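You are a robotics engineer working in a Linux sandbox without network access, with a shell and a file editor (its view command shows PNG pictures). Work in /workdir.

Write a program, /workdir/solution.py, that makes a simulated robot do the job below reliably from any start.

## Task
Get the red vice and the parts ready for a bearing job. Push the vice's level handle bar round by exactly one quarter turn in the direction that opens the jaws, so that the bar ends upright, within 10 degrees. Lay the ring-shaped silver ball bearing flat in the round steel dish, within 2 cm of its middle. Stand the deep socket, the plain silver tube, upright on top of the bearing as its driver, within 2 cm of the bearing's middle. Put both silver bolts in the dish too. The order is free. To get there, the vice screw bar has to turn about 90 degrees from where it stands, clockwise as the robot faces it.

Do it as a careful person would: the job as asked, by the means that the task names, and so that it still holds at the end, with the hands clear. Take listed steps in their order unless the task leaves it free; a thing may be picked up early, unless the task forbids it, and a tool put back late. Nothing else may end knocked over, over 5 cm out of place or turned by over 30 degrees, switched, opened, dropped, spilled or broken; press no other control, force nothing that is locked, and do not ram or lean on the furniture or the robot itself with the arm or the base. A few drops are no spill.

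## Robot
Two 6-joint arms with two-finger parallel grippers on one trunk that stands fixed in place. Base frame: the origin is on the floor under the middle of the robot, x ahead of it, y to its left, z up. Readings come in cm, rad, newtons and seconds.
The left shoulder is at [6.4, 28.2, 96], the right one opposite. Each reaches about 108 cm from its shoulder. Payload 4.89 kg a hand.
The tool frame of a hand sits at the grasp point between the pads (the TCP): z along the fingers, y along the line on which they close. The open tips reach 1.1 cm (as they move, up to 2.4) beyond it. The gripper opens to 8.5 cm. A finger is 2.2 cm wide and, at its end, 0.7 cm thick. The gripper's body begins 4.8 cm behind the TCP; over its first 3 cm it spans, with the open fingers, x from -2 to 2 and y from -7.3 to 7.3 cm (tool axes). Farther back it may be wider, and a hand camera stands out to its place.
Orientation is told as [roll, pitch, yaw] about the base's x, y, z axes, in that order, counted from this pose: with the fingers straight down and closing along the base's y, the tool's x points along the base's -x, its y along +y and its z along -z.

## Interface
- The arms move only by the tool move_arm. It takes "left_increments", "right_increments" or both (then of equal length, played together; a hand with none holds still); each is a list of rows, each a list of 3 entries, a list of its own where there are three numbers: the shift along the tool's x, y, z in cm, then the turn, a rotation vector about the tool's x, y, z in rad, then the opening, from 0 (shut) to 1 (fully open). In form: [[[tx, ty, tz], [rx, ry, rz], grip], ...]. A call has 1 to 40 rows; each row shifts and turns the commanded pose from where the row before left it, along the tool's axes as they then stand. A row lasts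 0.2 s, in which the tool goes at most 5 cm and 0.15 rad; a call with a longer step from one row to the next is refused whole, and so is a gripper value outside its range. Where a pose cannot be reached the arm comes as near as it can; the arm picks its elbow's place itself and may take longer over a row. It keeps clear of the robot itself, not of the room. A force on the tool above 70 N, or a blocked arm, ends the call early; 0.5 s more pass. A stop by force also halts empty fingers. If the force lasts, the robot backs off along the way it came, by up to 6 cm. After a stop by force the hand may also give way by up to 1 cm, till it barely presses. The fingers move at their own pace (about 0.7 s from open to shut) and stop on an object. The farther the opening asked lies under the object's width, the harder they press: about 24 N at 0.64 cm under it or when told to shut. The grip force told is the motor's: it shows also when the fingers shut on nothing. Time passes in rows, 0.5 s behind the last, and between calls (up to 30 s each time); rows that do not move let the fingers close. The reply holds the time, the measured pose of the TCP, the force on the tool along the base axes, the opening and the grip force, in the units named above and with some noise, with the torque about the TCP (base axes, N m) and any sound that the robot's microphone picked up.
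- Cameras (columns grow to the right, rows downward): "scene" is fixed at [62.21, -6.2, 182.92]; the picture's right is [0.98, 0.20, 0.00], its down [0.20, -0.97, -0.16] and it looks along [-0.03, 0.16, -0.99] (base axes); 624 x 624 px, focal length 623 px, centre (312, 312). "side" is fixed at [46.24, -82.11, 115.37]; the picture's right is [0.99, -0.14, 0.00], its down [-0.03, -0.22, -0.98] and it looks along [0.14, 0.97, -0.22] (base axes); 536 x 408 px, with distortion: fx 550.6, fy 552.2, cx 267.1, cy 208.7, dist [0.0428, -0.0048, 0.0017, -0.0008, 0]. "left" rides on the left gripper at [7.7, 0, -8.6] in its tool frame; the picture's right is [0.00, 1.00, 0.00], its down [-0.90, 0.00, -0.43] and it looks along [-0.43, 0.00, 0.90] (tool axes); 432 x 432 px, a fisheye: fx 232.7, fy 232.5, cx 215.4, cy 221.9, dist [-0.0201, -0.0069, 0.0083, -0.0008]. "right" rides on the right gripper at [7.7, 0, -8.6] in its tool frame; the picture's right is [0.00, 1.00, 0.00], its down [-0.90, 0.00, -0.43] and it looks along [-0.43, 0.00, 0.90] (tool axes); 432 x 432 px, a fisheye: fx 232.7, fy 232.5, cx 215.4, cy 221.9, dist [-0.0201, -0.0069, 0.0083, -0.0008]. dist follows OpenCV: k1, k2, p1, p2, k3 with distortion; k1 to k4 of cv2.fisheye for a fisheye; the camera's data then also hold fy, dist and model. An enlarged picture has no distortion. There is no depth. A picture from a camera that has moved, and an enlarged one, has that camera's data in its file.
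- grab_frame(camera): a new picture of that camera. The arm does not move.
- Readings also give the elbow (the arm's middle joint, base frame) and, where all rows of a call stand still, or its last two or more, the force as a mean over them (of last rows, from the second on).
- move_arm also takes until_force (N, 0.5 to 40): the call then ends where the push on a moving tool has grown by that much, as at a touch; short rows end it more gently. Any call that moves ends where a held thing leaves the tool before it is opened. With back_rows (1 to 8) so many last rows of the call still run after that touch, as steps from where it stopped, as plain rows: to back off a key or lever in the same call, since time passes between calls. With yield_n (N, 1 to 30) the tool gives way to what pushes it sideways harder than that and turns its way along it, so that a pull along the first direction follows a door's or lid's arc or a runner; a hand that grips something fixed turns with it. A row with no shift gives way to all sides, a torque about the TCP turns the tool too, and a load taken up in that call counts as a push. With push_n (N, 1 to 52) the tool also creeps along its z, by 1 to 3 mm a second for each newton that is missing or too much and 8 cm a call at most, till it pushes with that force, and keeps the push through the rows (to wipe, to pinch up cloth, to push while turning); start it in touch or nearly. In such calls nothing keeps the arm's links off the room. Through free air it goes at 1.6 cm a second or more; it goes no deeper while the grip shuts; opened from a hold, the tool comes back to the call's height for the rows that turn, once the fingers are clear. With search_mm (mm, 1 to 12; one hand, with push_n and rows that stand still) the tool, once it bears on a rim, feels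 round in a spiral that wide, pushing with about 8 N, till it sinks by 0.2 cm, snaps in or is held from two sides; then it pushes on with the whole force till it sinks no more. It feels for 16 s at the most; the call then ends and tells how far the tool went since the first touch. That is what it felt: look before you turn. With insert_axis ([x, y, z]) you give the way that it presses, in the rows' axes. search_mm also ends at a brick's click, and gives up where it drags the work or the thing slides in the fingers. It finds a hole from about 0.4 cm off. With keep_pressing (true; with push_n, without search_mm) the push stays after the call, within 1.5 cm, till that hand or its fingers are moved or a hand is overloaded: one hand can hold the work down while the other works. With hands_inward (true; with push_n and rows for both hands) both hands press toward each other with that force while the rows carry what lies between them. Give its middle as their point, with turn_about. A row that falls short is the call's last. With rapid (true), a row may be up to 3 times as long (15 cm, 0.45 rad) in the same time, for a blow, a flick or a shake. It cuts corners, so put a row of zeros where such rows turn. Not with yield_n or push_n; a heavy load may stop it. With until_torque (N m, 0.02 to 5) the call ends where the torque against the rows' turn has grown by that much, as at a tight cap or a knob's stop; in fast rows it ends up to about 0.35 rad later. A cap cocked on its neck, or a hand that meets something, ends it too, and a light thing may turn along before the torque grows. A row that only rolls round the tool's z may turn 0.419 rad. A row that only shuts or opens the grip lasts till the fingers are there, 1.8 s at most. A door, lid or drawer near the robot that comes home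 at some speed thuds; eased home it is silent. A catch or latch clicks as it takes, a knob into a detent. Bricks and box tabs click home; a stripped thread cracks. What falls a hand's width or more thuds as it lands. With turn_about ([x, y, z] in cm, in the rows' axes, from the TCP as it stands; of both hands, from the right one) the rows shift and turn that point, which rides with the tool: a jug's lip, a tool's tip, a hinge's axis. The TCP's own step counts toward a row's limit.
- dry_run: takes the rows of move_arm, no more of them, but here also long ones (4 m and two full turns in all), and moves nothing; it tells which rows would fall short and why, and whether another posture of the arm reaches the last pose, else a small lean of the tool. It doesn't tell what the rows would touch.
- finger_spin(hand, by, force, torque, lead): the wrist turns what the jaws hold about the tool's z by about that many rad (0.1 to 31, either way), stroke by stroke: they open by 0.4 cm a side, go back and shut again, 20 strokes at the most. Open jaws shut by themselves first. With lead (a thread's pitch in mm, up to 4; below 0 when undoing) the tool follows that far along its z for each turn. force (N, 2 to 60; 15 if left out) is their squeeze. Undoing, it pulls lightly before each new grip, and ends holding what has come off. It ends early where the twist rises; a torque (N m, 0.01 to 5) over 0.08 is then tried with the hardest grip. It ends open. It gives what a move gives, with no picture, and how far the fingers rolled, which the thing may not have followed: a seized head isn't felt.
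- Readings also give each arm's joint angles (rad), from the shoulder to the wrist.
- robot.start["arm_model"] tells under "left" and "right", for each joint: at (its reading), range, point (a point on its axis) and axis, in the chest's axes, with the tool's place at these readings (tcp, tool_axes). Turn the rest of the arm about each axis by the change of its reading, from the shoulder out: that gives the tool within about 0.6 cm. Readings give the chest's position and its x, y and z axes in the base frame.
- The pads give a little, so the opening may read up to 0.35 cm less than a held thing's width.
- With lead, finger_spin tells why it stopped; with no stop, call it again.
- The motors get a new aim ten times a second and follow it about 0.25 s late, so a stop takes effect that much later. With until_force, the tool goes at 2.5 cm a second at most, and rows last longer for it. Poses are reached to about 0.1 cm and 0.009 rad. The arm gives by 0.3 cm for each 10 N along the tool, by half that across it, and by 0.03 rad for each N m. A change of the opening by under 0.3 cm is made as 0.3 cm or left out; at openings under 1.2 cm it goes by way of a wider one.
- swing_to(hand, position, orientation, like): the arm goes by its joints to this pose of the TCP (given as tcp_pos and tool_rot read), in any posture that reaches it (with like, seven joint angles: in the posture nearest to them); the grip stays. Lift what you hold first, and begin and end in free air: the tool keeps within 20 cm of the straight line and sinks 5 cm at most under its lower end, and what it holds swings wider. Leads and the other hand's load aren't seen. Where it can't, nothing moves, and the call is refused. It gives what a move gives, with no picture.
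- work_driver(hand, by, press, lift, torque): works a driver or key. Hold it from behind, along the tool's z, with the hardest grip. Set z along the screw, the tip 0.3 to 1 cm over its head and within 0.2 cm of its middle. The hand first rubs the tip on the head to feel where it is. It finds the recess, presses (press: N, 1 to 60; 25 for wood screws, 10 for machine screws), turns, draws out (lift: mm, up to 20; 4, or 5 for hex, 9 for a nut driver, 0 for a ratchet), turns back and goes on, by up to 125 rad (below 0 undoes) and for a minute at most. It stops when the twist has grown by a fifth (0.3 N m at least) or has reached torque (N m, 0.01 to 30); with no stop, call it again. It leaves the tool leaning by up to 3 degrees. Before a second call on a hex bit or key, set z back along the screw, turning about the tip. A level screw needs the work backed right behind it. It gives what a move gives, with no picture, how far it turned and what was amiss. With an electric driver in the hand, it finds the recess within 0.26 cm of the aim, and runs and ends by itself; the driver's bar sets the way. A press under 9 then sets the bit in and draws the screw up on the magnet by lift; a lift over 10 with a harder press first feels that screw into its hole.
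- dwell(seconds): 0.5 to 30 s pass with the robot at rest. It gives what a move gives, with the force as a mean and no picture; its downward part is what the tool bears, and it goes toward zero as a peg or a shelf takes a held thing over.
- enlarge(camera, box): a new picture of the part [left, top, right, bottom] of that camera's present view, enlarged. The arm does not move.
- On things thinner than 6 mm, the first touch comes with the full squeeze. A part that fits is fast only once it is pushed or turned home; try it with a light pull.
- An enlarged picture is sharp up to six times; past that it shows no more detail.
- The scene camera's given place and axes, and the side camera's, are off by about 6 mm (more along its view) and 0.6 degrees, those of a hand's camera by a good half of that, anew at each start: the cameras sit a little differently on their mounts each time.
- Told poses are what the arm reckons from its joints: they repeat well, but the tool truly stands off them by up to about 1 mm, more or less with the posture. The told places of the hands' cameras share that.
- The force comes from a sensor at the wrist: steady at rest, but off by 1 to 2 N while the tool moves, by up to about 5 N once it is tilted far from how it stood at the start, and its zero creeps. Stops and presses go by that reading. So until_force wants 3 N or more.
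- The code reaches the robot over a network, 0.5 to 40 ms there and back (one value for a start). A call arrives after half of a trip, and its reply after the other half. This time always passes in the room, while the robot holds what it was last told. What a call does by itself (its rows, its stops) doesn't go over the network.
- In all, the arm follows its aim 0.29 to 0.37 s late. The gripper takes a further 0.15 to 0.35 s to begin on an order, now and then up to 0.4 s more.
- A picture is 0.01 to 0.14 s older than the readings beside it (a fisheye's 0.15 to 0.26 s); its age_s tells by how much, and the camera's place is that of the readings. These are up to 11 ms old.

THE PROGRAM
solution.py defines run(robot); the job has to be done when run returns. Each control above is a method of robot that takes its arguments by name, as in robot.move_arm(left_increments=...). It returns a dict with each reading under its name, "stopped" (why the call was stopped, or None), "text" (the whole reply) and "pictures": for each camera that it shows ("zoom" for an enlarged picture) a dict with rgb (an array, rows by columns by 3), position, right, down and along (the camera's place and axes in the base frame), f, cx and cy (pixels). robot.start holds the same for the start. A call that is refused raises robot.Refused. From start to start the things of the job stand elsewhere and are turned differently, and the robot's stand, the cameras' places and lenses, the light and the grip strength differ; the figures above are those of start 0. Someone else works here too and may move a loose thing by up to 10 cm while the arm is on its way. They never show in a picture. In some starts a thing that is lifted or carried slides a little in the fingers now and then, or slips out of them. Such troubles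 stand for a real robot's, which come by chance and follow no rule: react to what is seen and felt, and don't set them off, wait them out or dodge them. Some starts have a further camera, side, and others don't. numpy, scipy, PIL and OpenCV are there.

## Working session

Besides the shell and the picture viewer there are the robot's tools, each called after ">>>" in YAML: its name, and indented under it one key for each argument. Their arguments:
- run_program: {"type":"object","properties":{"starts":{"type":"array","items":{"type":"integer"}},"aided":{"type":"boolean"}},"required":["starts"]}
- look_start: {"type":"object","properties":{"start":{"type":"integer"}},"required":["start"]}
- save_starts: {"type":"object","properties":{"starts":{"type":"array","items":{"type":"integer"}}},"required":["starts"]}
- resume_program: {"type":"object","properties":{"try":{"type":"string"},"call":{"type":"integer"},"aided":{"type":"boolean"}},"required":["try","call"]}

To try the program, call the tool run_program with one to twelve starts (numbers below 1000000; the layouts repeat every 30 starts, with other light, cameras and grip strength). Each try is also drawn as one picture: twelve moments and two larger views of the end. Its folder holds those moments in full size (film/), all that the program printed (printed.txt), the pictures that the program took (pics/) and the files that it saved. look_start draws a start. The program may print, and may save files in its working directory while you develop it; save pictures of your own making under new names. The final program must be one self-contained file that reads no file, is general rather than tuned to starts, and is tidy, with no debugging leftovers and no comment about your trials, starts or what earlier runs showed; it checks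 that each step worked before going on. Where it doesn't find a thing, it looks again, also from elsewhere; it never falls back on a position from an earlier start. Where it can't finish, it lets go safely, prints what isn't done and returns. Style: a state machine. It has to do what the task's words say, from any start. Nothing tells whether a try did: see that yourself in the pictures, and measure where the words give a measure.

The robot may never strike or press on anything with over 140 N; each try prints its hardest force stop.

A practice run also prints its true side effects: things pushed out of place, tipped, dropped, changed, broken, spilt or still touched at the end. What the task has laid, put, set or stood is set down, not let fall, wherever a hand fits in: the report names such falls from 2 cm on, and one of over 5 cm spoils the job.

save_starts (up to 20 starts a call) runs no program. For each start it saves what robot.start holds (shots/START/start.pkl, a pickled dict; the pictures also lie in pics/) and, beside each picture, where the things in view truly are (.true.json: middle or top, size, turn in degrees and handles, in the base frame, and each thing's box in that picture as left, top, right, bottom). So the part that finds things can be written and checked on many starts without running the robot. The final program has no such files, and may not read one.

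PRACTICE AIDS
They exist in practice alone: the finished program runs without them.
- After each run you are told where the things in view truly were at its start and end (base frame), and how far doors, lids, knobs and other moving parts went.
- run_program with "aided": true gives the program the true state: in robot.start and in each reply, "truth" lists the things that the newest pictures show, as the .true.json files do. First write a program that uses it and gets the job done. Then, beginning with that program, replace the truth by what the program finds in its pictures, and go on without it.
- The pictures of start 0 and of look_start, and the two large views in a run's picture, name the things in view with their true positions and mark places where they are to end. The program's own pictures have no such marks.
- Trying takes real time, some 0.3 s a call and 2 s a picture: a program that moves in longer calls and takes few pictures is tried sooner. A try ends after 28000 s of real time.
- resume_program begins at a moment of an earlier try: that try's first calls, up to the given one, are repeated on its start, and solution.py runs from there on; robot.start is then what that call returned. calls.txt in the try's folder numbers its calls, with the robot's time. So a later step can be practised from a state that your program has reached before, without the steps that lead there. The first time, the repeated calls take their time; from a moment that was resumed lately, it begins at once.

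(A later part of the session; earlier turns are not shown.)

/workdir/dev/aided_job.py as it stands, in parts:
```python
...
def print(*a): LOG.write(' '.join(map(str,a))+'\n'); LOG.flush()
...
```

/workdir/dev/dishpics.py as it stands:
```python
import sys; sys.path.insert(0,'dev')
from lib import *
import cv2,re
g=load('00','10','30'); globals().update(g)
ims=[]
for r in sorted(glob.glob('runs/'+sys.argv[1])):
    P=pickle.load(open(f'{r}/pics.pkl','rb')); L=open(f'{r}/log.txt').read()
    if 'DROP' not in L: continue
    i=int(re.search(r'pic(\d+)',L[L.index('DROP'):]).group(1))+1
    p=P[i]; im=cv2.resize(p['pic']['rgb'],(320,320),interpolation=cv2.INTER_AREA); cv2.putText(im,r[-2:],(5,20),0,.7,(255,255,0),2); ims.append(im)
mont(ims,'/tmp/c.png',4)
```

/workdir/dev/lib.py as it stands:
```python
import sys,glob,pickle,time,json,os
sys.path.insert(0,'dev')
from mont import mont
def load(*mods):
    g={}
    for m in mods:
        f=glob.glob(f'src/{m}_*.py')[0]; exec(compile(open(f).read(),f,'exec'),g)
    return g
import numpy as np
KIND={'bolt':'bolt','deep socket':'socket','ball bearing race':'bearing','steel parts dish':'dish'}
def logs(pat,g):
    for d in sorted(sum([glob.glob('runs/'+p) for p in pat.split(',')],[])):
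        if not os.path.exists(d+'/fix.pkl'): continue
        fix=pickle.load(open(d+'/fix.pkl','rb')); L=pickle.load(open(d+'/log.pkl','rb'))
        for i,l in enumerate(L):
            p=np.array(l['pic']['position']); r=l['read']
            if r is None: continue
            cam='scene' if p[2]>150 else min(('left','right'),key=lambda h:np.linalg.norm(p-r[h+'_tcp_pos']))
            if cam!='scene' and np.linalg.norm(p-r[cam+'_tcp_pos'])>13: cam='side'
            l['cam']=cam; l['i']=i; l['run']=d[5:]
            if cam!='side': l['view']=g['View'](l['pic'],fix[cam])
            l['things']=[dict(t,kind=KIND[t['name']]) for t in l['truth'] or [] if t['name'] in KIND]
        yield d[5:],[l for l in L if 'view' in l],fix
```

>>> run_program:
  starts: [63,64,66,70,71,74,76,77,78,79]
  aided: true

```text
start 63: the program ran to its end; ended at 568 s after 319 calls; force stops 0; side effects: spark socket was dropped, not set down; picture: runs/019_start63/film.png
truly, at the start (base frame, cm): vice screw bar middle [55.0, 7.0, 84.6], turned to 0.0 degrees (shut 0.0, open 200.0); ball bearing race middle [73.1, -31.2, 80.6], turned -21.0 degrees; steel parts dish middle [89.5, 21.0, 82.1], turned 107.0 degrees; deep socket middle [82.7, -26.6, 83.0], turned -86.0 degrees; bolt middle [82.9, -9.5, 80.9], turned 36.0 degrees; bolt middle [72.6, -11.3, 80.9], turned 65.0 degrees; vice jaw middle [62.5, 7.0, 87.0], slid to 0.0 (shut 0.0, open 8.0); bench grinder plug middle [64.8, 24.5, 88.5], turned 90.0 degrees; bench grinder cord middle [71.3, 28.9, 81.2]
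truly, at the end (base frame, cm): vice screw bar middle [54.8, 7.0, 84.6], turned to 90.8 degrees (shut 0.0, open 200.0); ball bearing race middle [89.6, 21.2, 82.0], turned 53.0 degrees; steel parts dish middle [89.5, 21.0, 82.1], turned 107.0 degrees; deep socket middle [89.6, 21.3, 85.6], turned -34.0 degrees; bolt middle [92.9, 21.8, 82.3], turned 100.0 degrees; bolt middle [84.6, 20.8, 82.3], turned 94.0 degrees; bench grinder plug middle [64.8, 24.5, 88.5], turned 90.0 degrees; bench grinder wheels middle [83.0, 45.0, 92.5], turned to 0.0 degrees (shut 0.0, open 180.0); bench grinder cord middle [71.3, 28.9, 81.2]
truly, parts that move: vice screw bar turns from 0 (shut) to 200 (open) degrees: 0 at the start, 0 to 90.8 on the way, 90.8 at the end; vice jaw slides from 0 (shut) to 80 (open) mm: 0 at the start, 0 to 1.5 on the way, 1.5 at the end; bench grinder wheels turns from 0 (shut) to 180 (open) degrees: 0 at the start, 0 to 0 on the way, 0 at the end; shop scale tare button slides from 0 (shut) to 2 (open) mm: -0 at the start, -0 to -0 on the way, -0 at the end
The job is done.

start 64: the program ran to its end; ended at 506 s after 291 calls; force stops 0; side effects: none; picture: runs/019_start64/film.png
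truly, at the start (base frame, cm): vice screw bar middle [55.0, 7.0, 84.6], turned to 0.0 degrees (shut 0.0, open 200.0); ball bearing race middle [85.5, -28.9, 80.6], turned -19.0 degrees; steel parts dish middle [86.1, 5.1, 82.1], turned 101.0 degrees; deep socket middle [84.4, -15.2, 83.0], turned 89.0 degrees; bolt middle [94.7, -16.5, 80.9], turned -39.0 degrees; bolt middle [67.4, -5.0, 80.9], turned -45.0 degrees; bench grinder plug middle [64.8, 24.5, 88.5], turned 90.0 degrees; vice jaw middle [62.5, 7.0, 87.0], slid to 0.0 (shut 0.0, open 8.0); bench grinder cord middle [71.3, 28.9, 81.2]; bench grinder wheels middle [83.0, 45.0, 92.5], turned to 0.0 degrees (shut 0.0, open 180.0)
truly, at the end (base frame, cm): vice screw bar middle [54.8, 7.0, 84.6], turned to 90.6 degrees (shut 0.0, open 200.0); ball bearing race middle [86.1, 5.1, 82.0], turned -49.0 degrees; steel parts dish middle [86.1, 5.1, 82.1], turned 101.0 degrees; deep socket middle [86.2, 5.1, 85.6], turned 48.0 degrees; bolt middle [83.4, 7.3, 82.3], turned 60.0 degrees; bolt middle [89.5, 4.3, 82.3], turned -107.0 degrees; bench grinder plug middle [64.8, 24.5, 88.5], turned 90.0 degrees; bench grinder wheels middle [83.0, 45.0, 92.5], turned to 0.0 degrees (shut 0.0, open 180.0); bench grinder cord middle [71.3, 28.9, 81.2]
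truly, parts that move: vice screw bar turns from 0 (shut) to 200 (open) degrees: 0 at the start, 0 to 90.6 on the way, 90.6 at the end; vice jaw slides from 0 (shut) to 80 (open) mm: 0 at the start, 0 to 1.5 on the way, 1.5 at the end; bench grinder wheels turns from 0 (shut) to 180 (open) degrees: 0 at the start, 0 to 0 on the way, 0 at the end; shop scale tare button slides from 0 (shut) to 2 (open) mm: -0 at the start, -0 to -0 on the way, -0 at the end
The job is done.

start 66: the program ran to its end; ended at 522 s after 305 calls; force stops 0; side effects: none; picture: runs/019_start66/film.png
truly, at the start (base frame, cm): vice screw bar middle [55.0, 12.0, 84.6], turned to 0.0 degrees (shut 0.0, open 200.0); ball bearing race middle [68.9, 1.2, 80.6], turned -27.0 degrees; steel parts dish middle [86.3, 31.4, 82.1], turned 173.0 degrees; deep socket middle [70.7, -26.6, 83.0], turned -149.0 degrees; bolt middle [89.0, -27.0, 80.9], turned -128.0 degrees; bolt middle [83.7, -19.7, 80.9], turned -45.0 degrees; bench grinder plug middle [64.9, 29.5, 88.5], turned 90.0 degrees; bench grinder cord middle [71.3, 33.9, 81.2]; vice jaw middle [62.5, 12.0, 87.0], slid to 0.0 (shut 0.0, open 8.0); bench grinder wheels middle [83.0, 50.0, 92.5], turned to 0.0 degrees (shut 0.0, open 180.0)
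truly, at the end (base frame, cm): vice screw bar middle [54.8, 12.0, 84.6], turned to 91.1 degrees (shut 0.0, open 200.0); ball bearing race middle [86.5, 31.3, 82.0], turned 32.0 degrees; steel parts dish middle [86.3, 31.4, 82.1], turned 173.0 degrees; deep socket middle [86.5, 31.4, 85.6], turned 73.0 degrees; bolt middle [88.1, 28.5, 82.3], turned -150.0 degrees; bolt middle [83.5, 34.1, 82.3], turned 50.0 degrees; bench grinder plug middle [64.9, 29.5, 88.5], turned 90.0 degrees; bench grinder cord middle [71.3, 33.9, 81.2]; bench grinder wheels middle [83.0, 50.0, 92.5], turned to 0.0 degrees (shut 0.0, open 180.0); vice jaw middle [62.3, 12.0, 87.0], slid to 0.15 (shut 0.0, open 8.0)
truly, parts that move: vice screw bar turns from 0 (shut) to 200 (open) degrees: 0 at the start, 0 to 91.1 on the way, 91.1 at the end; vice jaw slides from 0 (shut) to 80 (open) mm: 0 at the start, 0 to 1.5 on the way, 1.5 at the end; bench grinder wheels turns from 0 (shut) to 180 (open) degrees: 0 at the start, 0 to 0 on the way, 0 at the end; shop scale tare button slides from 0 (shut) to 2 (open) mm: -0 at the start, -0 to -0 on the way, -0 at the end
The job is done.

start 70: the program ran to its end; ended at 489 s after 274 calls; force stops 0; side effects: spark socket was dropped, not set down; picture: runs/019_start70/film.png
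truly, at the start (base frame, cm): vice screw bar middle [55.0, 12.0, 84.6], turned to 0.0 degrees (shut 0.0, open 200.0); ball bearing race middle [90.8, -3.8, 80.6], turned -23.0 degrees; steel parts dish middle [86.9, 15.6, 82.1], turned 161.0 degrees; deep socket middle [76.9, -3.1, 83.0], turned -118.0 degrees; bolt middle [87.3, -19.6, 80.9], turned -9.0 degrees; bolt middle [70.5, -13.0, 80.9], turned 68.0 degrees; bench grinder plug middle [64.9, 29.5, 88.5], turned 90.0 degrees; vice jaw middle [62.5, 12.0, 87.0], slid to 0.0 (shut 0.0, open 8.0); bench grinder cord middle [71.3, 33.9, 81.2]; bench grinder wheels middle [83.0, 50.0, 92.5], turned to 0.0 degrees (shut 0.0, open 180.0)
truly, at the end (base frame, cm): vice screw bar middle [54.8, 12.0, 84.6], turned to 91.2 degrees (shut 0.0, open 200.0); ball bearing race middle [86.8, 15.8, 82.0], turned -8.0 degrees; steel parts dish middle [86.9, 15.6, 82.1], turned 161.0 degrees; deep socket middle [86.9, 16.0, 85.6], turned -169.0 degrees; bolt middle [84.2, 17.2, 82.3], turned 74.0 degrees; bolt middle [90.4, 16.4, 82.3], turned 105.0 degrees; bench grinder plug middle [64.9, 29.5, 88.5], turned 90.0 degrees; bench grinder cord middle [71.3, 33.9, 81.2]; bench grinder wheels middle [83.0, 50.0, 92.5], turned to 0.0 degrees (shut 0.0, open 180.0); vice jaw middle [62.3, 12.0, 87.0], slid to 0.15 (shut 0.0, open 8.0)
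truly, parts that move: vice screw bar turns from 0 (shut) to 200 (open) degrees: 0 at the start, 0 to 91.2 on the way, 91.2 at the end; vice jaw slides from 0 (shut) to 80 (open) mm: 0 at the start, 0 to 1.5 on the way, 1.5 at the end; bench grinder wheels turns from 0 (shut) to 180 (open) degrees: 0 at the start, 0 to 0 on the way, 0 at the end; shop scale tare button slides from 0 (shut) to 2 (open) mm: -0 at the start, -0 to -0 on the way, -0 at the end
The job is done.

start 71: the program ran to its end; ended at 447 s after 229 calls; force stops 0; side effects: none; picture: runs/019_start71/film.png
truly, at the start (base frame, cm): vice screw bar middle [55.0, 12.0, 84.6], turned to 0.0 degrees (shut 0.0, open 200.0); ball bearing race middle [92.5, -6.8, 80.6], turned 53.0 degrees; steel parts dish middle [85.2, 15.8, 82.1], turned -127.0 degrees; deep socket middle [89.9, -22.7, 83.0], turned -130.0 degrees; bolt middle [90.3, 0.9, 80.9], turned 47.0 degrees; bolt middle [62.1, -22.8, 80.7], turned -6.0 degrees; bench grinder plug middle [64.9, 29.5, 88.5], turned 90.0 degrees; vice jaw middle [62.5, 12.0, 87.0], slid to 0.0 (shut 0.0, open 8.0); bench grinder cord middle [71.3, 33.9, 81.2]
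truly, at the end (base frame, cm): vice screw bar middle [54.8, 12.0, 84.6], turned to 91.4 degrees (shut 0.0, open 200.0); ball bearing race middle [84.9, 15.9, 82.0], turned -172.0 degrees; steel parts dish middle [85.2, 15.8, 82.1], turned -127.0 degrees; deep socket middle [84.8, 15.9, 85.6], turned -142.0 degrees; bolt middle [86.8, 12.5, 82.3], turned 26.0 degrees; bolt middle [84.5, 19.3, 82.3], turned 14.0 degrees; bench grinder plug middle [64.9, 29.5, 88.5], turned 90.0 degrees; bench grinder cord middle [71.3, 33.9, 81.2]; bench grinder wheels middle [83.0, 50.0, 92.5], turned to 0.0 degrees (shut 0.0, open 180.0); vice jaw middle [62.3, 12.0, 87.0], slid to 0.15 (shut 0.0, open 8.0)
truly, parts that move: vice screw bar turns from 0 (shut) to 200 (open) degrees: 0 at the start, 0 to 91.4 on the way, 91.4 at the end; vice jaw slides from 0 (shut) to 80 (open) mm: 0 at the start, 0 to 1.5 on the way, 1.5 at the end; bench grinder wheels turns from 0 (shut) to 180 (open) degrees: 0 at the start, 0 to 0 on the way, 0 at the end; shop scale tare button slides from 0 (shut) to 2 (open) mm: -0 at the start, -0 to -0 on the way, -0 at the end
The job is done.

start 74: the program ran to its end; ended at 425 s after 260 calls; force stops 0; side effects: none; picture: runs/019_start74/film.png
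truly, at the start (base frame, cm): vice screw bar middle [55.0, 7.0, 84.6], turned to 0.0 degrees (shut 0.0, open 200.0); ball bearing race middle [63.8, -13.4, 80.6], turned 58.0 degrees; steel parts dish middle [86.2, 14.1, 82.1], turned -22.0 degrees; deep socket middle [79.8, -8.9, 83.0], turned -86.0 degrees; bolt middle [71.4, -10.3, 80.9], turned -100.0 degrees; bolt middle [75.9, -2.4, 80.9], turned 76.0 degrees; bench grinder plug middle [64.8, 24.5, 88.5], turned 90.0 degrees; vice jaw middle [62.5, 7.0, 87.0], slid to 0.0 (shut 0.0, open 8.0); bench grinder cord middle [71.3, 28.9, 81.2]
truly, at the end (base frame, cm): vice screw bar middle [54.8, 7.0, 84.6], turned to 91.8 degrees (shut 0.0, open 200.0); ball bearing race middle [86.4, 14.1, 82.0], turned 88.0 degrees; steel parts dish middle [86.2, 14.1, 82.1], turned -22.0 degrees; deep socket middle [86.4, 14.2, 85.6], turned -67.0 degrees; bolt middle [89.2, 12.2, 82.3], turned -122.0 degrees; bolt middle [82.7, 14.8, 82.3], turned 76.0 degrees; bench grinder plug middle [64.8, 24.5, 88.5], turned 90.0 degrees; bench grinder wheels middle [83.0, 45.0, 92.5], turned to 0.0 degrees (shut 0.0, open 180.0); bench grinder cord middle [71.3, 28.9, 81.2]
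truly, parts that move: vice screw bar turns from 0 (shut) to 200 (open) degrees: 0 at the start, 0 to 91.8 on the way, 91.8 at the end; vice jaw slides from 0 (shut) to 80 (open) mm: 0 at the start, 0 to 1.5 on the way, 1.5 at the end; bench grinder wheels turns from 0 (shut) to 180 (open) degrees: 0 at the start, 0 to 0 on the way, 0 at the end; shop scale tare button slides from 0 (shut) to 2 (open) mm: -0 at the start, -0 to -0 on the way, -0 at the end
The job is done.

start 76: the program ran to its end; ended at 1242 s after 827 calls; force stops 0; side effects: none; picture: runs/019_start76/film.png
truly, at the start (base frame, cm): vice screw bar middle [55.0, 12.0, 84.6], turned to 0.0 degrees (shut 0.0, open 200.0); ball bearing race middle [77.7, -12.6, 80.6], turned 159.0 degrees; steel parts dish middle [95.8, 25.2, 82.1], turned -114.0 degrees; deep socket middle [83.0, -0.9, 83.0], turned -26.0 degrees; bolt middle [88.8, 8.1, 80.9], turned 170.0 degrees; bolt middle [86.8, -19.4, 80.9], turned 147.0 degrees; bench grinder plug middle [64.9, 29.5, 88.5], turned 90.0 degrees; vice jaw middle [62.5, 12.0, 87.0], slid to 0.0 (shut 0.0, open 8.0); bench grinder cord middle [71.3, 33.9, 81.2]; bench grinder wheels middle [83.0, 50.0, 92.5], turned to 0.0 degrees (shut 0.0, open 180.0)
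truly, at the end (base frame, cm): vice screw bar middle [54.8, 12.0, 84.6], turned to 91.3 degrees (shut 0.0, open 200.0); ball bearing race middle [95.7, 22.4, 82.0], turned -119.0 degrees; steel parts dish middle [95.6, 22.5, 82.1], turned -121.0 degrees; deep socket middle [95.7, 22.3, 85.6], turned -50.0 degrees; bolt middle [93.5, 18.4, 82.3], turned 157.0 degrees; bolt middle [96.2, 26.5, 82.3], turned -180.0 degrees; bench grinder plug middle [64.9, 29.5, 88.5], turned 90.0 degrees; bench grinder cord middle [71.3, 33.9, 81.2]; bench grinder wheels middle [83.0, 50.0, 92.5], turned to 0.0 degrees (shut 0.0, open 180.0); vice jaw middle [62.3, 12.0, 87.0], slid to 0.15 (shut 0.0, open 8.0)
truly, parts that move: vice screw bar turns from 0 (shut) to 200 (open) degrees: 0 at the start, 0 to 91.3 on the way, 91.3 at the end; vice jaw slides from 0 (shut) to 80 (open) mm: 0 at the start, 0 to 1.5 on the way, 1.5 at the end; bench grinder wheels turns from 0 (shut) to 180 (open) degrees: 0 at the start, 0 to 0 on the way, 0 at the end; shop scale tare button slides from 0 (shut) to 2 (open) mm: -0 at the start, -0 to -0 on the way, -0 at the end
The job is done.

start 77: the program ran to its end; ended at 493 s after 248 calls; force stops 0; side effects: none; picture: runs/019_start77/film.png
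truly, at the start (base frame, cm): vice screw bar middle [55.0, 12.0, 84.6], turned to 0.0 degrees (shut 0.0, open 200.0); ball bearing race middle [68.3, -20.6, 80.6], turned -21.0 degrees; steel parts dish middle [89.5, 29.4, 82.1], turned 26.0 degrees; deep socket middle [77.3, -5.5, 83.0], turned 117.0 degrees; bolt middle [83.2, -24.7, 80.9], turned 78.0 degrees; bolt middle [82.2, 4.4, 80.9], turned 12.0 degrees; bench grinder plug middle [64.9, 29.5, 88.5], turned 90.0 degrees; vice jaw middle [62.5, 12.0, 87.0], slid to 0.0 (shut 0.0, open 8.0); bench grinder cord middle [71.3, 33.9, 81.2]; bench grinder wheels middle [83.0, 50.0, 92.5], turned to 0.0 degrees (shut 0.0, open 180.0)
truly, at the end (base frame, cm): vice screw bar middle [54.8, 12.0, 84.6], turned to 89.0 degrees (shut 0.0, open 200.0); ball bearing race middle [89.8, 29.8, 82.0], turned -57.0 degrees; steel parts dish middle [89.5, 29.4, 82.1], turned 26.0 degrees; deep socket middle [89.7, 29.8, 85.6], turned -42.0 degrees; bolt middle [90.5, 27.1, 82.3], turned -7.0 degrees; bolt middle [88.5, 32.7, 82.3], turned 15.0 degrees; bench grinder plug middle [64.9, 29.5, 88.5], turned 90.0 degrees; bench grinder cord middle [71.3, 33.9, 81.2]; bench grinder wheels middle [83.0, 50.0, 92.5], turned to 0.0 degrees (shut 0.0, open 180.0); vice jaw middle [62.3, 12.0, 87.0], slid to 0.15 (shut 0.0, open 8.0)
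truly, parts that move: vice screw bar turns from 0 (shut) to 200 (open) degrees: 0 at the start, 0 to 89 on the way, 89 at the end; vice jaw slides from 0 (shut) to 80 (open) mm: 0 at the start, 0 to 1.5 on the way, 1.5 at the end; bench grinder wheels turns from 0 (shut) to 180 (open) degrees: 0 at the start, 0 to 0 on the way, 0 at the end; shop scale tare button slides from 0 (shut) to 2 (open) mm: -0 at the start, -0 to -0 on the way, -0 at the end
The job is done.

start 78: the program ran to its end; ended at 331 s after 179 calls; force stops 0; side effects: spark socket tipped; spark socket was dropped, not set down; picture: runs/019_start78/film.png
truly, at the start (base frame, cm): vice screw bar middle [55.0, 12.0, 84.6], turned to 0.0 degrees (shut 0.0, open 200.0); ball bearing race middle [90.1, -3.0, 80.6], turned -60.0 degrees; steel parts dish middle [88.1, 25.1, 82.1], turned 120.0 degrees; deep socket middle [71.0, -24.9, 83.0], turned -150.0 degrees; bolt middle [65.1, -8.5, 80.9], turned -170.0 degrees; bolt middle [92.9, -22.1, 80.9], turned -5.0 degrees; bench grinder plug middle [64.9, 29.5, 88.5], turned 90.0 degrees; bench grinder wheels middle [83.0, 50.0, 92.5], turned to 0.0 degrees (shut 0.0, open 180.0); bench grinder cord middle [71.3, 33.9, 81.2]; vice jaw middle [62.5, 12.0, 87.0], slid to 0.0 (shut 0.0, open 8.0)
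truly, at the end (base frame, cm): vice screw bar middle [54.8, 12.0, 84.6], turned to 89.8 degrees (shut 0.0, open 200.0); ball bearing race middle [87.9, 25.2, 82.0], turned 75.0 degrees; steel parts dish middle [88.1, 25.1, 82.1], turned 120.0 degrees; deep socket middle [86.4, 22.3, 83.4], turned -167.0 degrees; bolt middle [87.1, 28.5, 82.3], turned -165.0 degrees; bolt middle [90.2, 21.6, 82.3], turned 13.0 degrees; bench grinder plug middle [64.9, 29.5, 88.5], turned 90.0 degrees; bench grinder cord middle [71.3, 33.9, 81.2]; bench grinder wheels middle [83.0, 50.0, 92.5], turned to 0.0 degrees (shut 0.0, open 180.0); vice jaw middle [62.3, 12.0, 87.0], slid to 0.15 (shut 0.0, open 8.0)
truly, parts that move: vice screw bar turns from 0 (shut) to 200 (open) degrees: 0 at the start, 0 to 89.8 on the way, 89.8 at the end; bench grinder wheels turns from 0 (shut) to 180 (open) degrees: 0 at the start, 0 to 0 on the way, 0 at the end; vice jaw slides from 0 (shut) to 80 (open) mm: 0 at the start, 0 to 1.5 on the way, 1.5 at the end; shop scale tare button slides from 0 (shut) to 2 (open) mm: -0 at the start, -0 to -0 on the way, -0 at the end
Not done: the socket upright on the bearing.

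start 79: the program ran to its end; ended at 379 s after 191 calls; force stops 0; side effects: none; picture: runs/019_start79/film.png
truly, at the start (base frame, cm): vice screw bar middle [55.0, 17.0, 84.6], turned to 0.0 degrees (shut 0.0, open 200.0); ball bearing race middle [64.1, 4.5, 80.6], turned 178.0 degrees; steel parts dish middle [87.7, 18.7, 82.1], turned -11.0 degrees; deep socket middle [84.5, 4.1, 83.0], turned -80.0 degrees; bolt middle [86.4, -3.2, 80.9], turned -17.0 degrees; bolt middle [79.1, -17.4, 80.9], turned 164.0 degrees; bench grinder plug middle [64.9, 34.5, 88.5], turned 90.0 degrees; vice jaw middle [62.5, 17.0, 87.0], slid to 0.0 (shut 0.0, open 8.0); bench grinder cord middle [71.3, 38.9, 81.2]; bench grinder wheels middle [83.0, 55.0, 92.5], turned to 0.0 degrees (shut 0.0, open 180.0)
truly, at the end (base frame, cm): vice screw bar middle [54.8, 17.0, 84.6], turned to 89.3 degrees (shut 0.0, open 200.0); ball bearing race middle [87.4, 19.0, 82.0], turned 178.0 degrees; steel parts dish middle [87.7, 18.7, 82.1], turned -11.0 degrees; deep socket middle [87.2, 18.8, 85.6], turned -53.0 degrees; bolt middle [88.7, 22.0, 82.3], turned -14.0 degrees; bolt middle [86.9, 14.8, 82.3], turned 164.0 degrees; bench grinder plug middle [64.9, 34.5, 88.5], turned 90.0 degrees; vice jaw middle [62.3, 17.0, 87.0], slid to 0.15 (shut 0.0, open 8.0); bench grinder cord middle [71.3, 38.9, 81.2]; bench grinder wheels middle [83.0, 55.0, 92.5], turned to 0.0 degrees (shut 0.0, open 180.0)
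truly, parts that move: vice screw bar turns from 0 (shut) to 200 (open) degrees: 0 at the start, 0 to 89.3 on the way, 89.3 at the end; vice jaw slides from 0 (shut) to 80 (open) mm: 0 at the start, 0 to 1.5 on the way, 1.5 at the end; bench grinder wheels turns from 0 (shut) to 180 (open) degrees: 0 at the start, 0 to 0 on the way, 0 at the end; shop scale tare button slides from 0 (shut) to 2 (open) mm: -0 at the start, -0 to -0 on the way, -0 at the end
The job is done.
```

```bash
cd /workdir; python dev/brief.py '019_*' | cut -c1-1800; grep -c LEANT runs/019_*/log.txt; grep -A400 DROP runs/019_start78/log.txt | grep -v "^      pic" | cut -c1-300 | head; python dev/dishpics.py '019_*'
```

```text
019_start63 cali(80.14) T1.34 feel(79.99) turn_bar>turn_bar | l bolt DISH 1.3 <INJ ['socket', np.int64(0), 5.092197262407579]> T0.89 | l bolt DISH 1.7 grasp>survey | l bolt DISH 3.0 T0.93 | l bearing DISH 2.9 T0.83 | l socket DISH 3.3 <DROP [88.77, 16.19, 92.12]> | l socket~ bench 1.5 T1.99 | r socket~ bench 0.8 approach>choose | l socket~ bench 1.8 T2.09 | l socket DISH 0.2 T0.86 choose>finish finish>None[558 cpu 140]
    The job is done.
019_start64 cali(80.30) T1.16 feel(79.96) turn_bar>turn_bar | r bolt DISH 1.9 <INJ ['socket', np.int64(0), 2.0811348706879897]> T0.74 | r bolt DISH 2.0 T0.97 | r bearing DISH 0.9 T0.96 | r socket DISH 0.3 <DROP [86.03, 3.08, 90.84]> | l socket~ bench 2.2 T2.05 | l socket~ bench 0.4 T2.08 | l socket DISH 0.1 T0.86 choose>finish finish>None[495 cpu 133]
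    The job is done.
019_start66 cali(80.33) T1.13 feel(79.96) turn_bar>turn_bar | l bolt DISH 2.5 <INJ ['socket', np.int64(0), 8.509048221039327]> T0.86 | r bolt bench 0.9 T2.02 | l bolt DISH 1.6 T0.89 | l bearing DISH 1.5 T0.97 | l socket DISH 0.9 <DROP [84.69, 23.66, 91.91]> | l socket~ bench 0.9 T2.12 | l socket DISH 0.1 T0.83 choose>finish finish>None[512 cpu 136]
    The job is done.
019_start70 cali(80.25) T1.24 feel(79.99) turn_bar>turn_bar | l bolt DISH 1.3 <INJ ['socket', np.int64(0), 6.205507030061932]> T0.85 | r bolt DISH 4.6 T0.81 | l bearing DISH 1.8 T1.0 | l socket DISH 0.3 <DROP [84.05, 10.39, 92.05]> | l socket~ bench 3.2 T1.94 | l socket~ bench 0.3 approach>choose | l socket~ bench 0.8 T2.05 | l socket DISH 0.3 T0.87 choose>finish finish>None[478 cpu 111]
    The job is done.
019_start71 cali(80.20) T1.24 feel(79.94) turn_bar>turn_bar | l bolt DISH 1.2 <INJ ['socket', np.int64(0), 3.9501414788409788]> T1.11 | l bolt DISH 2.2 T0.94 | l bearing DISH 2.2 T0.89 | r socket DISH 1.6 <DROP [85.36, 12.22, 91.81]> | l socket~ bench 21.6 T2.02 | l socket~ bench 0.3 approach>choose | l socket~ bench 1.6 T2.06 | l socket DISH 0.1 T0.9 choose>finish finish>None[447 cpu 69]
    The job is done.
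019_start74 cali(80.04) T1.38 feel(79.93) turn_bar>turn_bar | r bolt DISH 5.4 approach>survey | l bolt DISH 5.5 <INJ ['socket', np.int64(0), 8.996865356747314]> T0.95 | l bolt DISH 1.4 approach>survey | l bolt DISH 1.5 T0.78 | l bearing DISH 0.6 T0.9 | l socket DISH 0.2 <DROP [83.84, 5.52, 92.18]> | l socket DISH 2.5 T0.91 choose>finish finish>None[425 cpu 108]
    The job is done.
019_start76 cali(79.74) T1.73 feel(79.98) turn_bar>turn_bar | l bolt DISH 4.6 <INJ ['socket', np.int64(0), 3.366391971176477]> T0.72 | l bolt DISH 1.7 grasp>survey | l bolt DISH 2.4 approach>choose | l bolt DISH 3.6 T0.91 | l bearing DISH 1.4 T0.96 | l socket DISH 0.3 <DROP [94.17, 22.08, 91.55]> | l socket~ bench 21.8 T2.47 | l socket~ bench 0.9 approach>choose | l socket~ bench 0.3 T1.99 | l socket~ bench 0.7 approach>choose | l socket~ bench 0.2 <slip> | l socket~ bench 0.7 approach>choose | l socket~ bench 0.3 T2.0 | l socket~ bench 1.0 approach>choose | l socket~ bench 0.3 T2.0 | l socket~ bench 1.0 T2.32 | l socket~ bench 3.6 grasp>survey | l socket~ bench 4.6 grasp>survey | l socket DISH 0.2 T0.93 MISSING | l socket~ bench 5.1 T0.85 grasp>survey | l socket~ bench 3.5 <slip> | r socket~ bench 0.5 <slip> | r socket~ bench 0.5 <slip> | r socket~ bench 0.5 <slip> | r socket~ bench 0.2 T2.46 | l socket DISH 0.3 T0.96 choose>finish finish>None[1242 cpu 355]
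    The job is done.
019_start77 cali(79.88) T1.59 feel(79.97) turn_bar>turn_bar | r bolt bench 2.0 <INJ ['socket', np.int64(0), 5.599759262629801]> T1.97 | l bolt DISH 1.2 T0.81 | l bolt DISH 1.4 T0.93 | l bearing DISH 0.6 T1.01 | l socket DISH 0.1 <DROP [87.82, 24.13, 91.81]> | l socket~ bench 3.8 T2.06 | l socket~ bench 1.7 T2.28 | l socket DISH 0.7 T0.92 choose>finish finish>None[492 cpu 84]
    The job is done.
019_start78 cali(80.24) T1.26 feel(80.00) turn_bar>turn_bar | l bolt DISH 1.2 <INJ ['socket', np.int64(0), 6.569786089360342]> T0.82 | r bolt bench 0.8 T1.97 | l bolt DISH 1.3 T0.82 | l bearing DISH 1.3 T0.94 | l socket DISH 0.3 <DROP [85.93, 19.04, 91.9]> choose>finish finish>None[326 cpu 62]
    Not done: the socket upright on the bearing.
019_start79 cali(79.86) T1.57 feel(79.94) turn_bar>turn_bar | l bolt DISH 1.5 <INJ ['socket', np.int64(0), 5.389988318161501]> T0.74 | l bolt DISH 1.7 T0.82 | l bearing DISH 1.3 T0.92 | l socket DISH 0.1 <DROP [86.1, 13.77, 92.29]> | l socket~ bench 1.0 T2.28 | l socket DISH 0.1 T0.92 choose>finish finish>None[378 cpu 46]
    The job is done.
runs/019_start63/log.txt:0
runs/019_start64/log.txt:0
runs/019_start66/log.txt:0
runs/019_start70/log.txt:0
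runs/019_start71/log.txt:0
runs/019_start74/log.txt:0
runs/019_start76/log.txt:0
runs/019_start77/log.txt:0
runs/019_start78/log.txt:0
runs/019_start79/log.txt:0
    DROP [85.93, 19.04, 91.9]
carry>recover [320 cpu 42] 
recover>survey [322 cpu 42] 
      true g race[87.9, 25.2, 82.0] y75 t0 s dish[88.1, 25.1, 82.1] y120 t0 socket[86.4, 22.3, 83.4] y-167 t73 bolt[87.1, 28.5, 82.3] y-165 t0 bolt[90.2, 21.6, 82.3] y13 t0
survey>choose [326 cpu 61] dish[88.17, 25.11] bolt[87.17, 28.61, 82.25] h16 s0.67 bolt[90.62, 21.81, 82.25] h13 s0.56 bearing[87.97, 25.21, 82.56] h-140 s0.40 socket~[65.63, 30.3, 81.25] h-87 s0.63
choose>finish [326 cpu 62] 
finish>None [326 cpu 62] 
```

View /tmp/c.png

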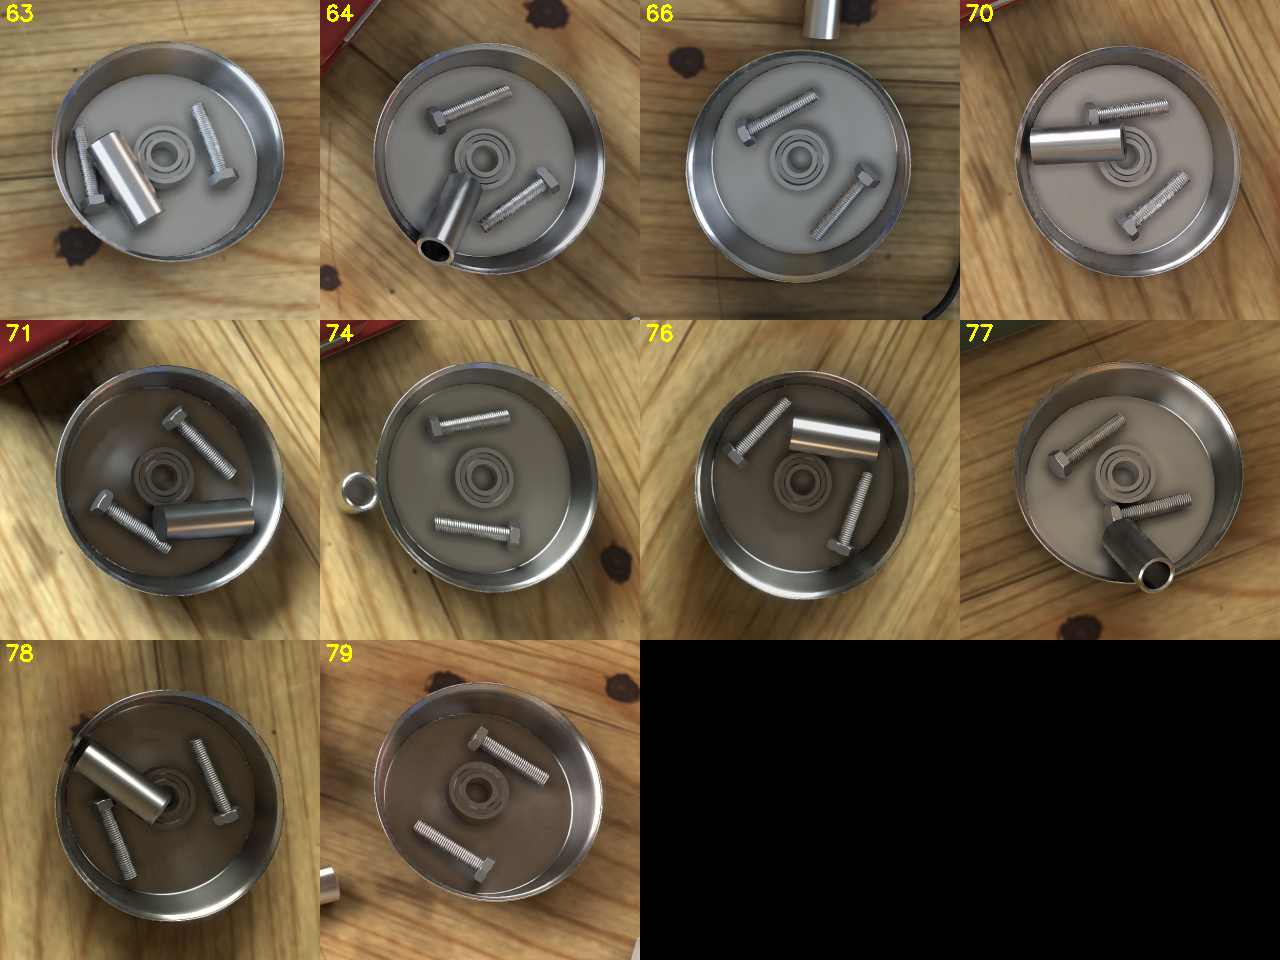

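```bash
cd /workdir; grep -A900 DROP runs/019_start76/log.txt | grep -v "^      pic" | sed -E 's/g race\[[^]]*\] y-?[0-9]+ t[0-9]+ //; s/bolt\[[^]]*\] [yh]-?[0-9]+ [ts][0-9.]+ ?//g; s/bearing\[[^]]*\] h-?[0-9]+ s[0-9.]+ //; s/the commanded pose now lies on t?h?e?//; s/\[[0-9]+ cpu [0-9]+\]//' | grep -v "^recover\|^carry>set_down\|^carry>aim" | cut -c1-230 | head -120
```

```text
    DROP [94.17, 22.08, 91.55]
carry>recover  
      true s dish[95.8, 25.2, 82.1] y-114 t0 socket[92.3, 25.6, 82.6] y17 t91 
survey>choose  dish[95.61, 25.06] socket~[92.41, 25.61, 82.63] h106 s0.50
choose>approach  left socket~[92.41, 25.61, 82.63] h106 s0.50 bench [92.22, 24.62, 84.86, 0.21, 0.09, -1.27] open 3.4 -> [84.01, 11.17, 83.46, 0.21, 0.09, -1.94] cost 21.8
approach>grasp  socket~[92.41, 25.61, 82.63] h106 s0.50 | truth s dish[95.8, 25.2, 82.1] y-114 t0 socket[92.3, 25.6, 82.6] y17 t91 
grasp>carry  w 2.49
    stop left stopped in row 22 (left hand): TOUCH;  err [-0.0, -0.05, 2.47] w 2.44 F [-0.3, 0.4, -0.6]
set_down>survey  
      true s dish[95.8, 25.2, 82.1] y-114 t0 socket[85.0, 11.8, 81.2] y-22 t90 
survey>choose  dish[95.61, 25.06] socket~[84.98, 11.79, 81.23] h67 s0.42
choose>approach  left socket~[84.98, 11.79, 81.23] h67 s0.42 bench [84.27, 10.12, 82.81, 0.0, -0.52, 1.17] open 4.2 -> [79.57, -2.79, 84.79, 0.0, 1.05, 1.05] cost 0.9
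approach>choose  socket~[84.98, 11.79, 81.23] h67 s0.42 | truth s dish[95.8, 25.2, 82.1] y-114 t0 socket[85.0, 11.8, 81.2] y-22 t90 
choose>approach  left socket~[84.93, 11.59, 81.23] h67 s0.42 bench [84.93, 11.59, 82.93, 0.0, 0.0, 1.17] open 4.2 -> [84.78, 11.84, 82.93, 0.0, 0.0, 1.21] cost 0.3
approach>grasp  socket~[84.83, 11.64, 81.23] h67 s0.40 | truth s dish[95.8, 25.2, 82.1] y-114 t0 socket[85.0, 11.8, 81.2] y-22 t90 
grasp>carry  w 2.44
    stop left stopped in row 32 (left hand): TOUCH;  err [0.02, 0.01, 1.99] w 2.44 F [0.0, -0.2, 1.1]
set_down>survey  
      true s dish[95.8, 25.2, 82.1] y-114 t0 socket[84.9, 12.1, 81.2] y-21 t90 
survey>choose  dish[95.61, 25.06] socket~[84.89, 12.04, 81.23] h73 s0.44
choose>approach  left socket~[84.89, 12.04, 81.23] h73 s0.44 bench [84.26, 9.97, 82.73, 0.0, -0.7, 1.27] open 4.2 -> [84.03, 6.54, 85.14, 0.0, 0.87, -2.09] cost 0.7
approach>choose  socket~[84.89, 12.04, 81.23] h73 s0.44 | truth s dish[95.8, 25.2, 82.1] y-114 t0 socket[84.9, 12.1, 81.2] y-21 t90 
choose>approach  left socket~[84.79, 11.84, 81.23] h70 s0.51 bench [84.79, 11.84, 82.93, 0.0, 0.0, -1.92] open 4.2 -> [84.78, 11.84, 82.93, 0.0, 0.0, -1.94] cost 0.2
approach>grasp  socket~[84.94, 12.04, 81.23] h70 s0.48 | truth s dish[95.8, 25.2, 82.1] y-114 t0 socket[84.9, 12.1, 81.2] y-21 t90 
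    stop left stopped in row 6 (left hand): the held thing left the tool; the comman err [0.02, -0.03, -0.03] w 0.0 F [-0.2, 0.2, -0.3]
grasp>carry  w 0.00
carry>recover  
      true s dish[95.8, 25.2, 82.1] y-114 t0 socket[85.8, 11.3, 81.2] y161 t90 
survey>choose  dish[95.61, 25.06] socket~[85.74, 11.29, 81.23] h73 s0.47
choose>approach  left socket~[85.74, 11.29, 81.23] h73 s0.47 bench [85.11, 9.22, 82.73, 0.0, -0.7, 1.27] open 4.2 -> [84.03, 6.54, 85.14, 0.0, 0.87, -2.09] cost 0.7
approach>choose  socket~[85.74, 11.29, 81.23] h73 s0.47 | truth s dish[95.8, 25.2, 82.1] y-114 t0 socket[85.8, 11.3, 81.2] y161 t90 
choose>approach  left socket~[85.69, 11.09, 81.23] h70 s0.44 bench [85.69, 11.09, 82.93, 0.0, 0.0, -1.92] open 4.2 -> [84.78, 11.84, 82.93, 0.0, 0.0, -1.94] cost 0.3
approach>grasp  socket~[85.79, 11.24, 81.23] h70 s0.47 | truth s dish[95.8, 25.2, 82.1] y-114 t0 socket[85.8, 11.3, 81.2] y161 t90 
grasp>carry  w 2.44
    stop left stopped in row 32 (left hand): TOUCH;  err [0.09, -0.06, 2.0] w 2.44 F [-0.5, -0.2, 0.7]
set_down>survey  
      true s dish[95.8, 25.2, 82.1] y-114 t0 socket[84.9, 11.8, 81.2] y159 t90 
survey>choose  dish[95.61, 25.06] socket~[84.79, 11.74, 81.23] h67 s0.42
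choose>approach  left socket~[84.79, 11.74, 81.23] h67 s0.42 bench [84.08, 10.06, 82.81, 0.0, -0.52, 1.17] open 4.2 -> [79.57, -2.79, 84.79, 0.0, 1.05, 1.05] cost 1.0
approach>choose  socket~[84.79, 11.74, 81.23] h67 s0.42 | truth s dish[95.8, 25.2, 82.1] y-114 t0 socket[84.9, 11.8, 81.2] y159 t90 
choose>approach  left socket~[84.69, 11.54, 81.23] h70 s0.42 bench [84.69, 11.54, 82.93, 0.0, 0.0, -1.92] open 4.2 -> [84.78, 11.84, 82.93, 0.0, 0.0, -1.94] cost 0.3
approach>grasp  socket~[84.94, 11.69, 81.23] h70 s0.45 | truth s dish[95.8, 25.2, 82.1] y-114 t0 socket[84.9, 11.8, 81.2] y159 t90 
grasp>carry  w 2.44
    stop left stopped in row 32 (left hand): TOUCH;  err [-0.06, 0.01, 2.0] w 2.44 F [0.1, -0.2, 0.9]
set_down>survey  
      true s dish[95.8, 25.2, 82.1] y-114 t0 socket[84.8, 11.9, 81.2] y159 t90 
survey>choose  dish[95.61, 25.06] socket~[84.69, 11.84, 81.23] h67 s0.43
choose>approach  left socket~[84.69, 11.84, 81.23] h67 s0.43 bench [83.98, 10.16, 82.81, 0.0, -0.52, 1.17] open 4.2 -> [79.57, -2.79, 84.79, 0.0, 1.05, 1.05] cost 1.0
approach>grasp  socket~[84.64, 11.74, 81.23] h70 s0.43 | truth s dish[95.8, 25.2, 82.1] y-114 t0 socket[84.8, 11.9, 81.2] y159 t90 
grasp>carry  w 2.44
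    stop left stopped in row 31 (left hand): TOUCH;  err [0.05, 0.06, 2.32] w 2.44 F [1.2, -1.4, -0.3]
set_down>survey  
      true 
survey>choose  dish[95.61, 25.06] socket~[93.91, 30.66, 83.91] h10 s0.44
choose>approach  left socket~[93.91, 30.66, 83.91] h10 s0.44 bench [93.91, 30.66, 85.62, 0.0, 0.0, 0.17] open 4.2 -> [84.78, 11.84, 84.22, 0.0, 0.0, 1.21] cost 3.6
approach>grasp  socket~[93.91, 30.66, 83.91] h10 s0.44 | truth 
grasp>survey  w 4.21
      true 
survey>choose  dish[95.46, 23.76] socket~[93.86, 29.36, 83.91] h6 s0.43
choose>approach  left socket~[93.86, 29.36, 83.91] h6 s0.43 bench [93.52, 29.18, 85.96, 0.07, -0.17, 0.12] open 4.2 -> [78.85, 27.46, 84.56, 0.07, -0.17, 1.38] cost 4.6
approach>grasp  socket~[93.86, 29.36, 83.91] h6 s0.43 | truth 
grasp>survey  w 4.21
      true 
survey>choose  dish[95.36, 22.41] socket[78.82, -3.98, 82.98] h0 s0.57
choose>approach  left socket[78.82, -3.98, 82.98] h0 s0.57 DISH [78.65, -3.88, 84.55, 0.0, -0.17, -0.52] open 4.2 -> [95.35, 22.41, 87.15, 0.0, -0.17, -0.52] cost 0.2
approach>grasp  socket[78.67, -4.23, 82.98] h0 s0.40 | truth 
grasp>carry  w 2.44
aim>set_down  socket[78.67, -4.23, 82.98] h0 s0.40 | truth s dish[95.6, 22.5, 82.1] y-121 t0 socket[95.7, 22.2, 90.4] y-153 t180 
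    stop left stopped in row 6 (left hand): TOUCH;  err [-0.07, 0.05, 0.93] w 2.44 F [0.8, 0.3, 0.8]
set_down>survey  
      true s dish[95.6, 22.5, 82.1] y-121 t0 socket[95.7, 22.4, 85.6] y-152 t180 
survey>choose  dish[95.36, 22.41] socket~[94.01, 28.01, 83.91] h6 s0.40
choose>approach  left socket~[94.01, 28.01, 83.91] h6 s0.40 bench [92.8, 27.8, 85.81, 0.07, 0.0, 0.1] open 4.2 -> [84.37, 6.68, 84.41, 0.07, 0.0, 1.16] cost 5.1
approach>grasp  socket~[94.01, 28.01, 83.91] h6 s0.40 | truth s dish[95.6, 22.5, 82.1] y-121 t0 socket[95.7, 22.4, 85.6] y-152 t180 
    stop left stopped in row 15 (left hand): TOUCH;  err [0.03, -0.09, 0.85] w 4.23 F [-0.1, 1.2, 1.1]
grasp>survey  w 4.21
```

```bash
cd /workdir; python - <<'E'
import glob,re,collections,numpy as np
S=collections.defaultdict(list)
for d in sorted(glob.glob('runs/01[2-9]_*/log.txt')):
    for l in open(d):
        if l.startswith('survey>'):
            for k,c,s in re.findall(r'([a-z~]+)\[(.*?)\] h-?\d+ s([\d.]+)',l):
                c=eval(c); S[k+('_dish' if c[2]>{'bolt':81.5,'bearing':81.3,'socket':83.7,'socket~':82}[k] else '')].append((float(s),d[5:16]))
for k,v in S.items():
    per={}
    for s,r in v: per[r]=min(s,per.get(r,9))
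    print(k,len(v),np.percentile([s for s,_ in v],[5,25,50]).round(2),sorted((s,r) for r,s in per.items())[:7])
E
```

```text
Traceback (most recent call last):
  File "<stdin>", line 7, in <module>
  File "<string>", line 1
    86.74, 15.52] bolt[70.18, -12.85, 80.74
                ^
SyntaxError: unmatched ']'
```

```bash
cd /workdir; cat > dev/scores.py <<'E'
import glob,re,collections,numpy as np,sys
S=collections.defaultdict(list)
for d in sorted(glob.glob('runs/%s/log.txt'%sys.argv[1])):
    for l in open(d):
        if l.startswith('survey>'):
            for k,c,s in re.findall(r'([a-z~]+)\[([^\]]*)\] h-?\d+ s([\d.]+)',l):
                c=eval(c); S[k+('_dish' if c[2]>{'bolt':81.5,'bearing':81.3,'socket':83.7,'socket~':82}[k] else '')].append((float(s),d[5:16]))
for k,v in S.items():
    per={}
    for s,r in v: per[r]=min(s,per.get(r,9))
    print(k,len(v),np.percentile([s for s,_ in v],[5,25,50]).round(2),' '.join('%.2f:%s'%(s,r[1:3]+'/'+r[9:]) for s,r in sorted((s,r) for r,s in per.items())[:9]))
E
python dev/scores.py '01[2-9]_*'; grep "survey>" runs/019_start76/log.txt | sed -n '1p;5p;$p' | cut -c1-300
```

```text
bolt 335 [0.3  0.45 0.51] 0.28:15/64 0.28:15/68 0.30:16/64 0.33:19/74 0.35:13/40 0.41:14/35 0.42:12/15 0.42:13/15 0.42:14/61
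bearing 272 [0.69 0.76 0.78] 0.55:14/35 0.64:14/61 0.68:15/67 0.69:13/40 0.71:12/13 0.71:19/78 0.73:12/15 0.73:13/15 0.73:19/76
socket 347 [0.63 0.72 0.75] 0.51:15/69 0.52:15/68 0.57:19/76 0.60:13/15 0.62:19/70 0.63:13/70 0.64:12/15 0.65:16/64 0.65:19/63
bolt_dish 621 [0.38 0.43 0.5 ] 0.29:12/14 0.29:16/64 0.30:14/61 0.33:14/36 0.35:13/17 0.36:13/10 0.37:13/15 0.37:16/63 0.37:19/63
bearing_dish 205 [0.49 0.61 0.73] 0.39:19/79 0.40:19/76 0.40:19/78 0.44:14/47 0.46:15/67 0.46:16/73 0.46:19/71 0.48:12/31 0.48:14/61
socket~ 55 [0.41 0.44 0.48] 0.38:16/64 0.42:19/76 0.43:16/63 0.45:15/62 0.47:19/64 0.49:16/69 0.49:19/63 0.50:15/68 0.50:19/70
socket_dish 38 [0.66 0.73 0.78] 0.51:15/72 0.61:12/13 0.67:19/76 0.68:19/79 0.69:12/16 0.69:14/47 0.70:14/75 0.72:14/61 0.73:13/70
socket~_dish 38 [0.39 0.45 0.56] 0.38:15/68 0.39:16/64 0.40:19/76 0.44:19/77 0.51:15/64 0.59:19/64 0.59:19/71 0.60:19/63 0.60:19/70
survey>feel_bench [48 cpu 13] dish[95.66, 25.11] bearing[77.54, -12.52, 80.34] h0 s0.77 bolt[86.54, -19.32, 80.59] h-30 s0.59 socket[82.84, -0.86, 82.74] h0 s0.74 bolt[88.59, 8.1, 80.59] h-7 s0.64
survey>choose [240 cpu 37] dish[95.61, 25.06] bolt[95.71, 29.16, 82.23] h6 s0.70 bolt[94.41, 21.41, 82.23] h-30 s0.66 bearing[77.54, -12.52, 80.58] h0 s0.74 socket[82.89, -0.86, 82.98] h0 s0.78
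survey>choose [1239 cpu 355] dish[95.36, 22.41] bearing[95.91, 22.56, 81.98] h0 s0.47 bolt[95.96, 26.36, 82.23] h0 s0.70 bolt[93.21, 18.26, 82.23] h-22 s0.65 socket[95.63, 22.34, 85.58] h0 s0.67
```

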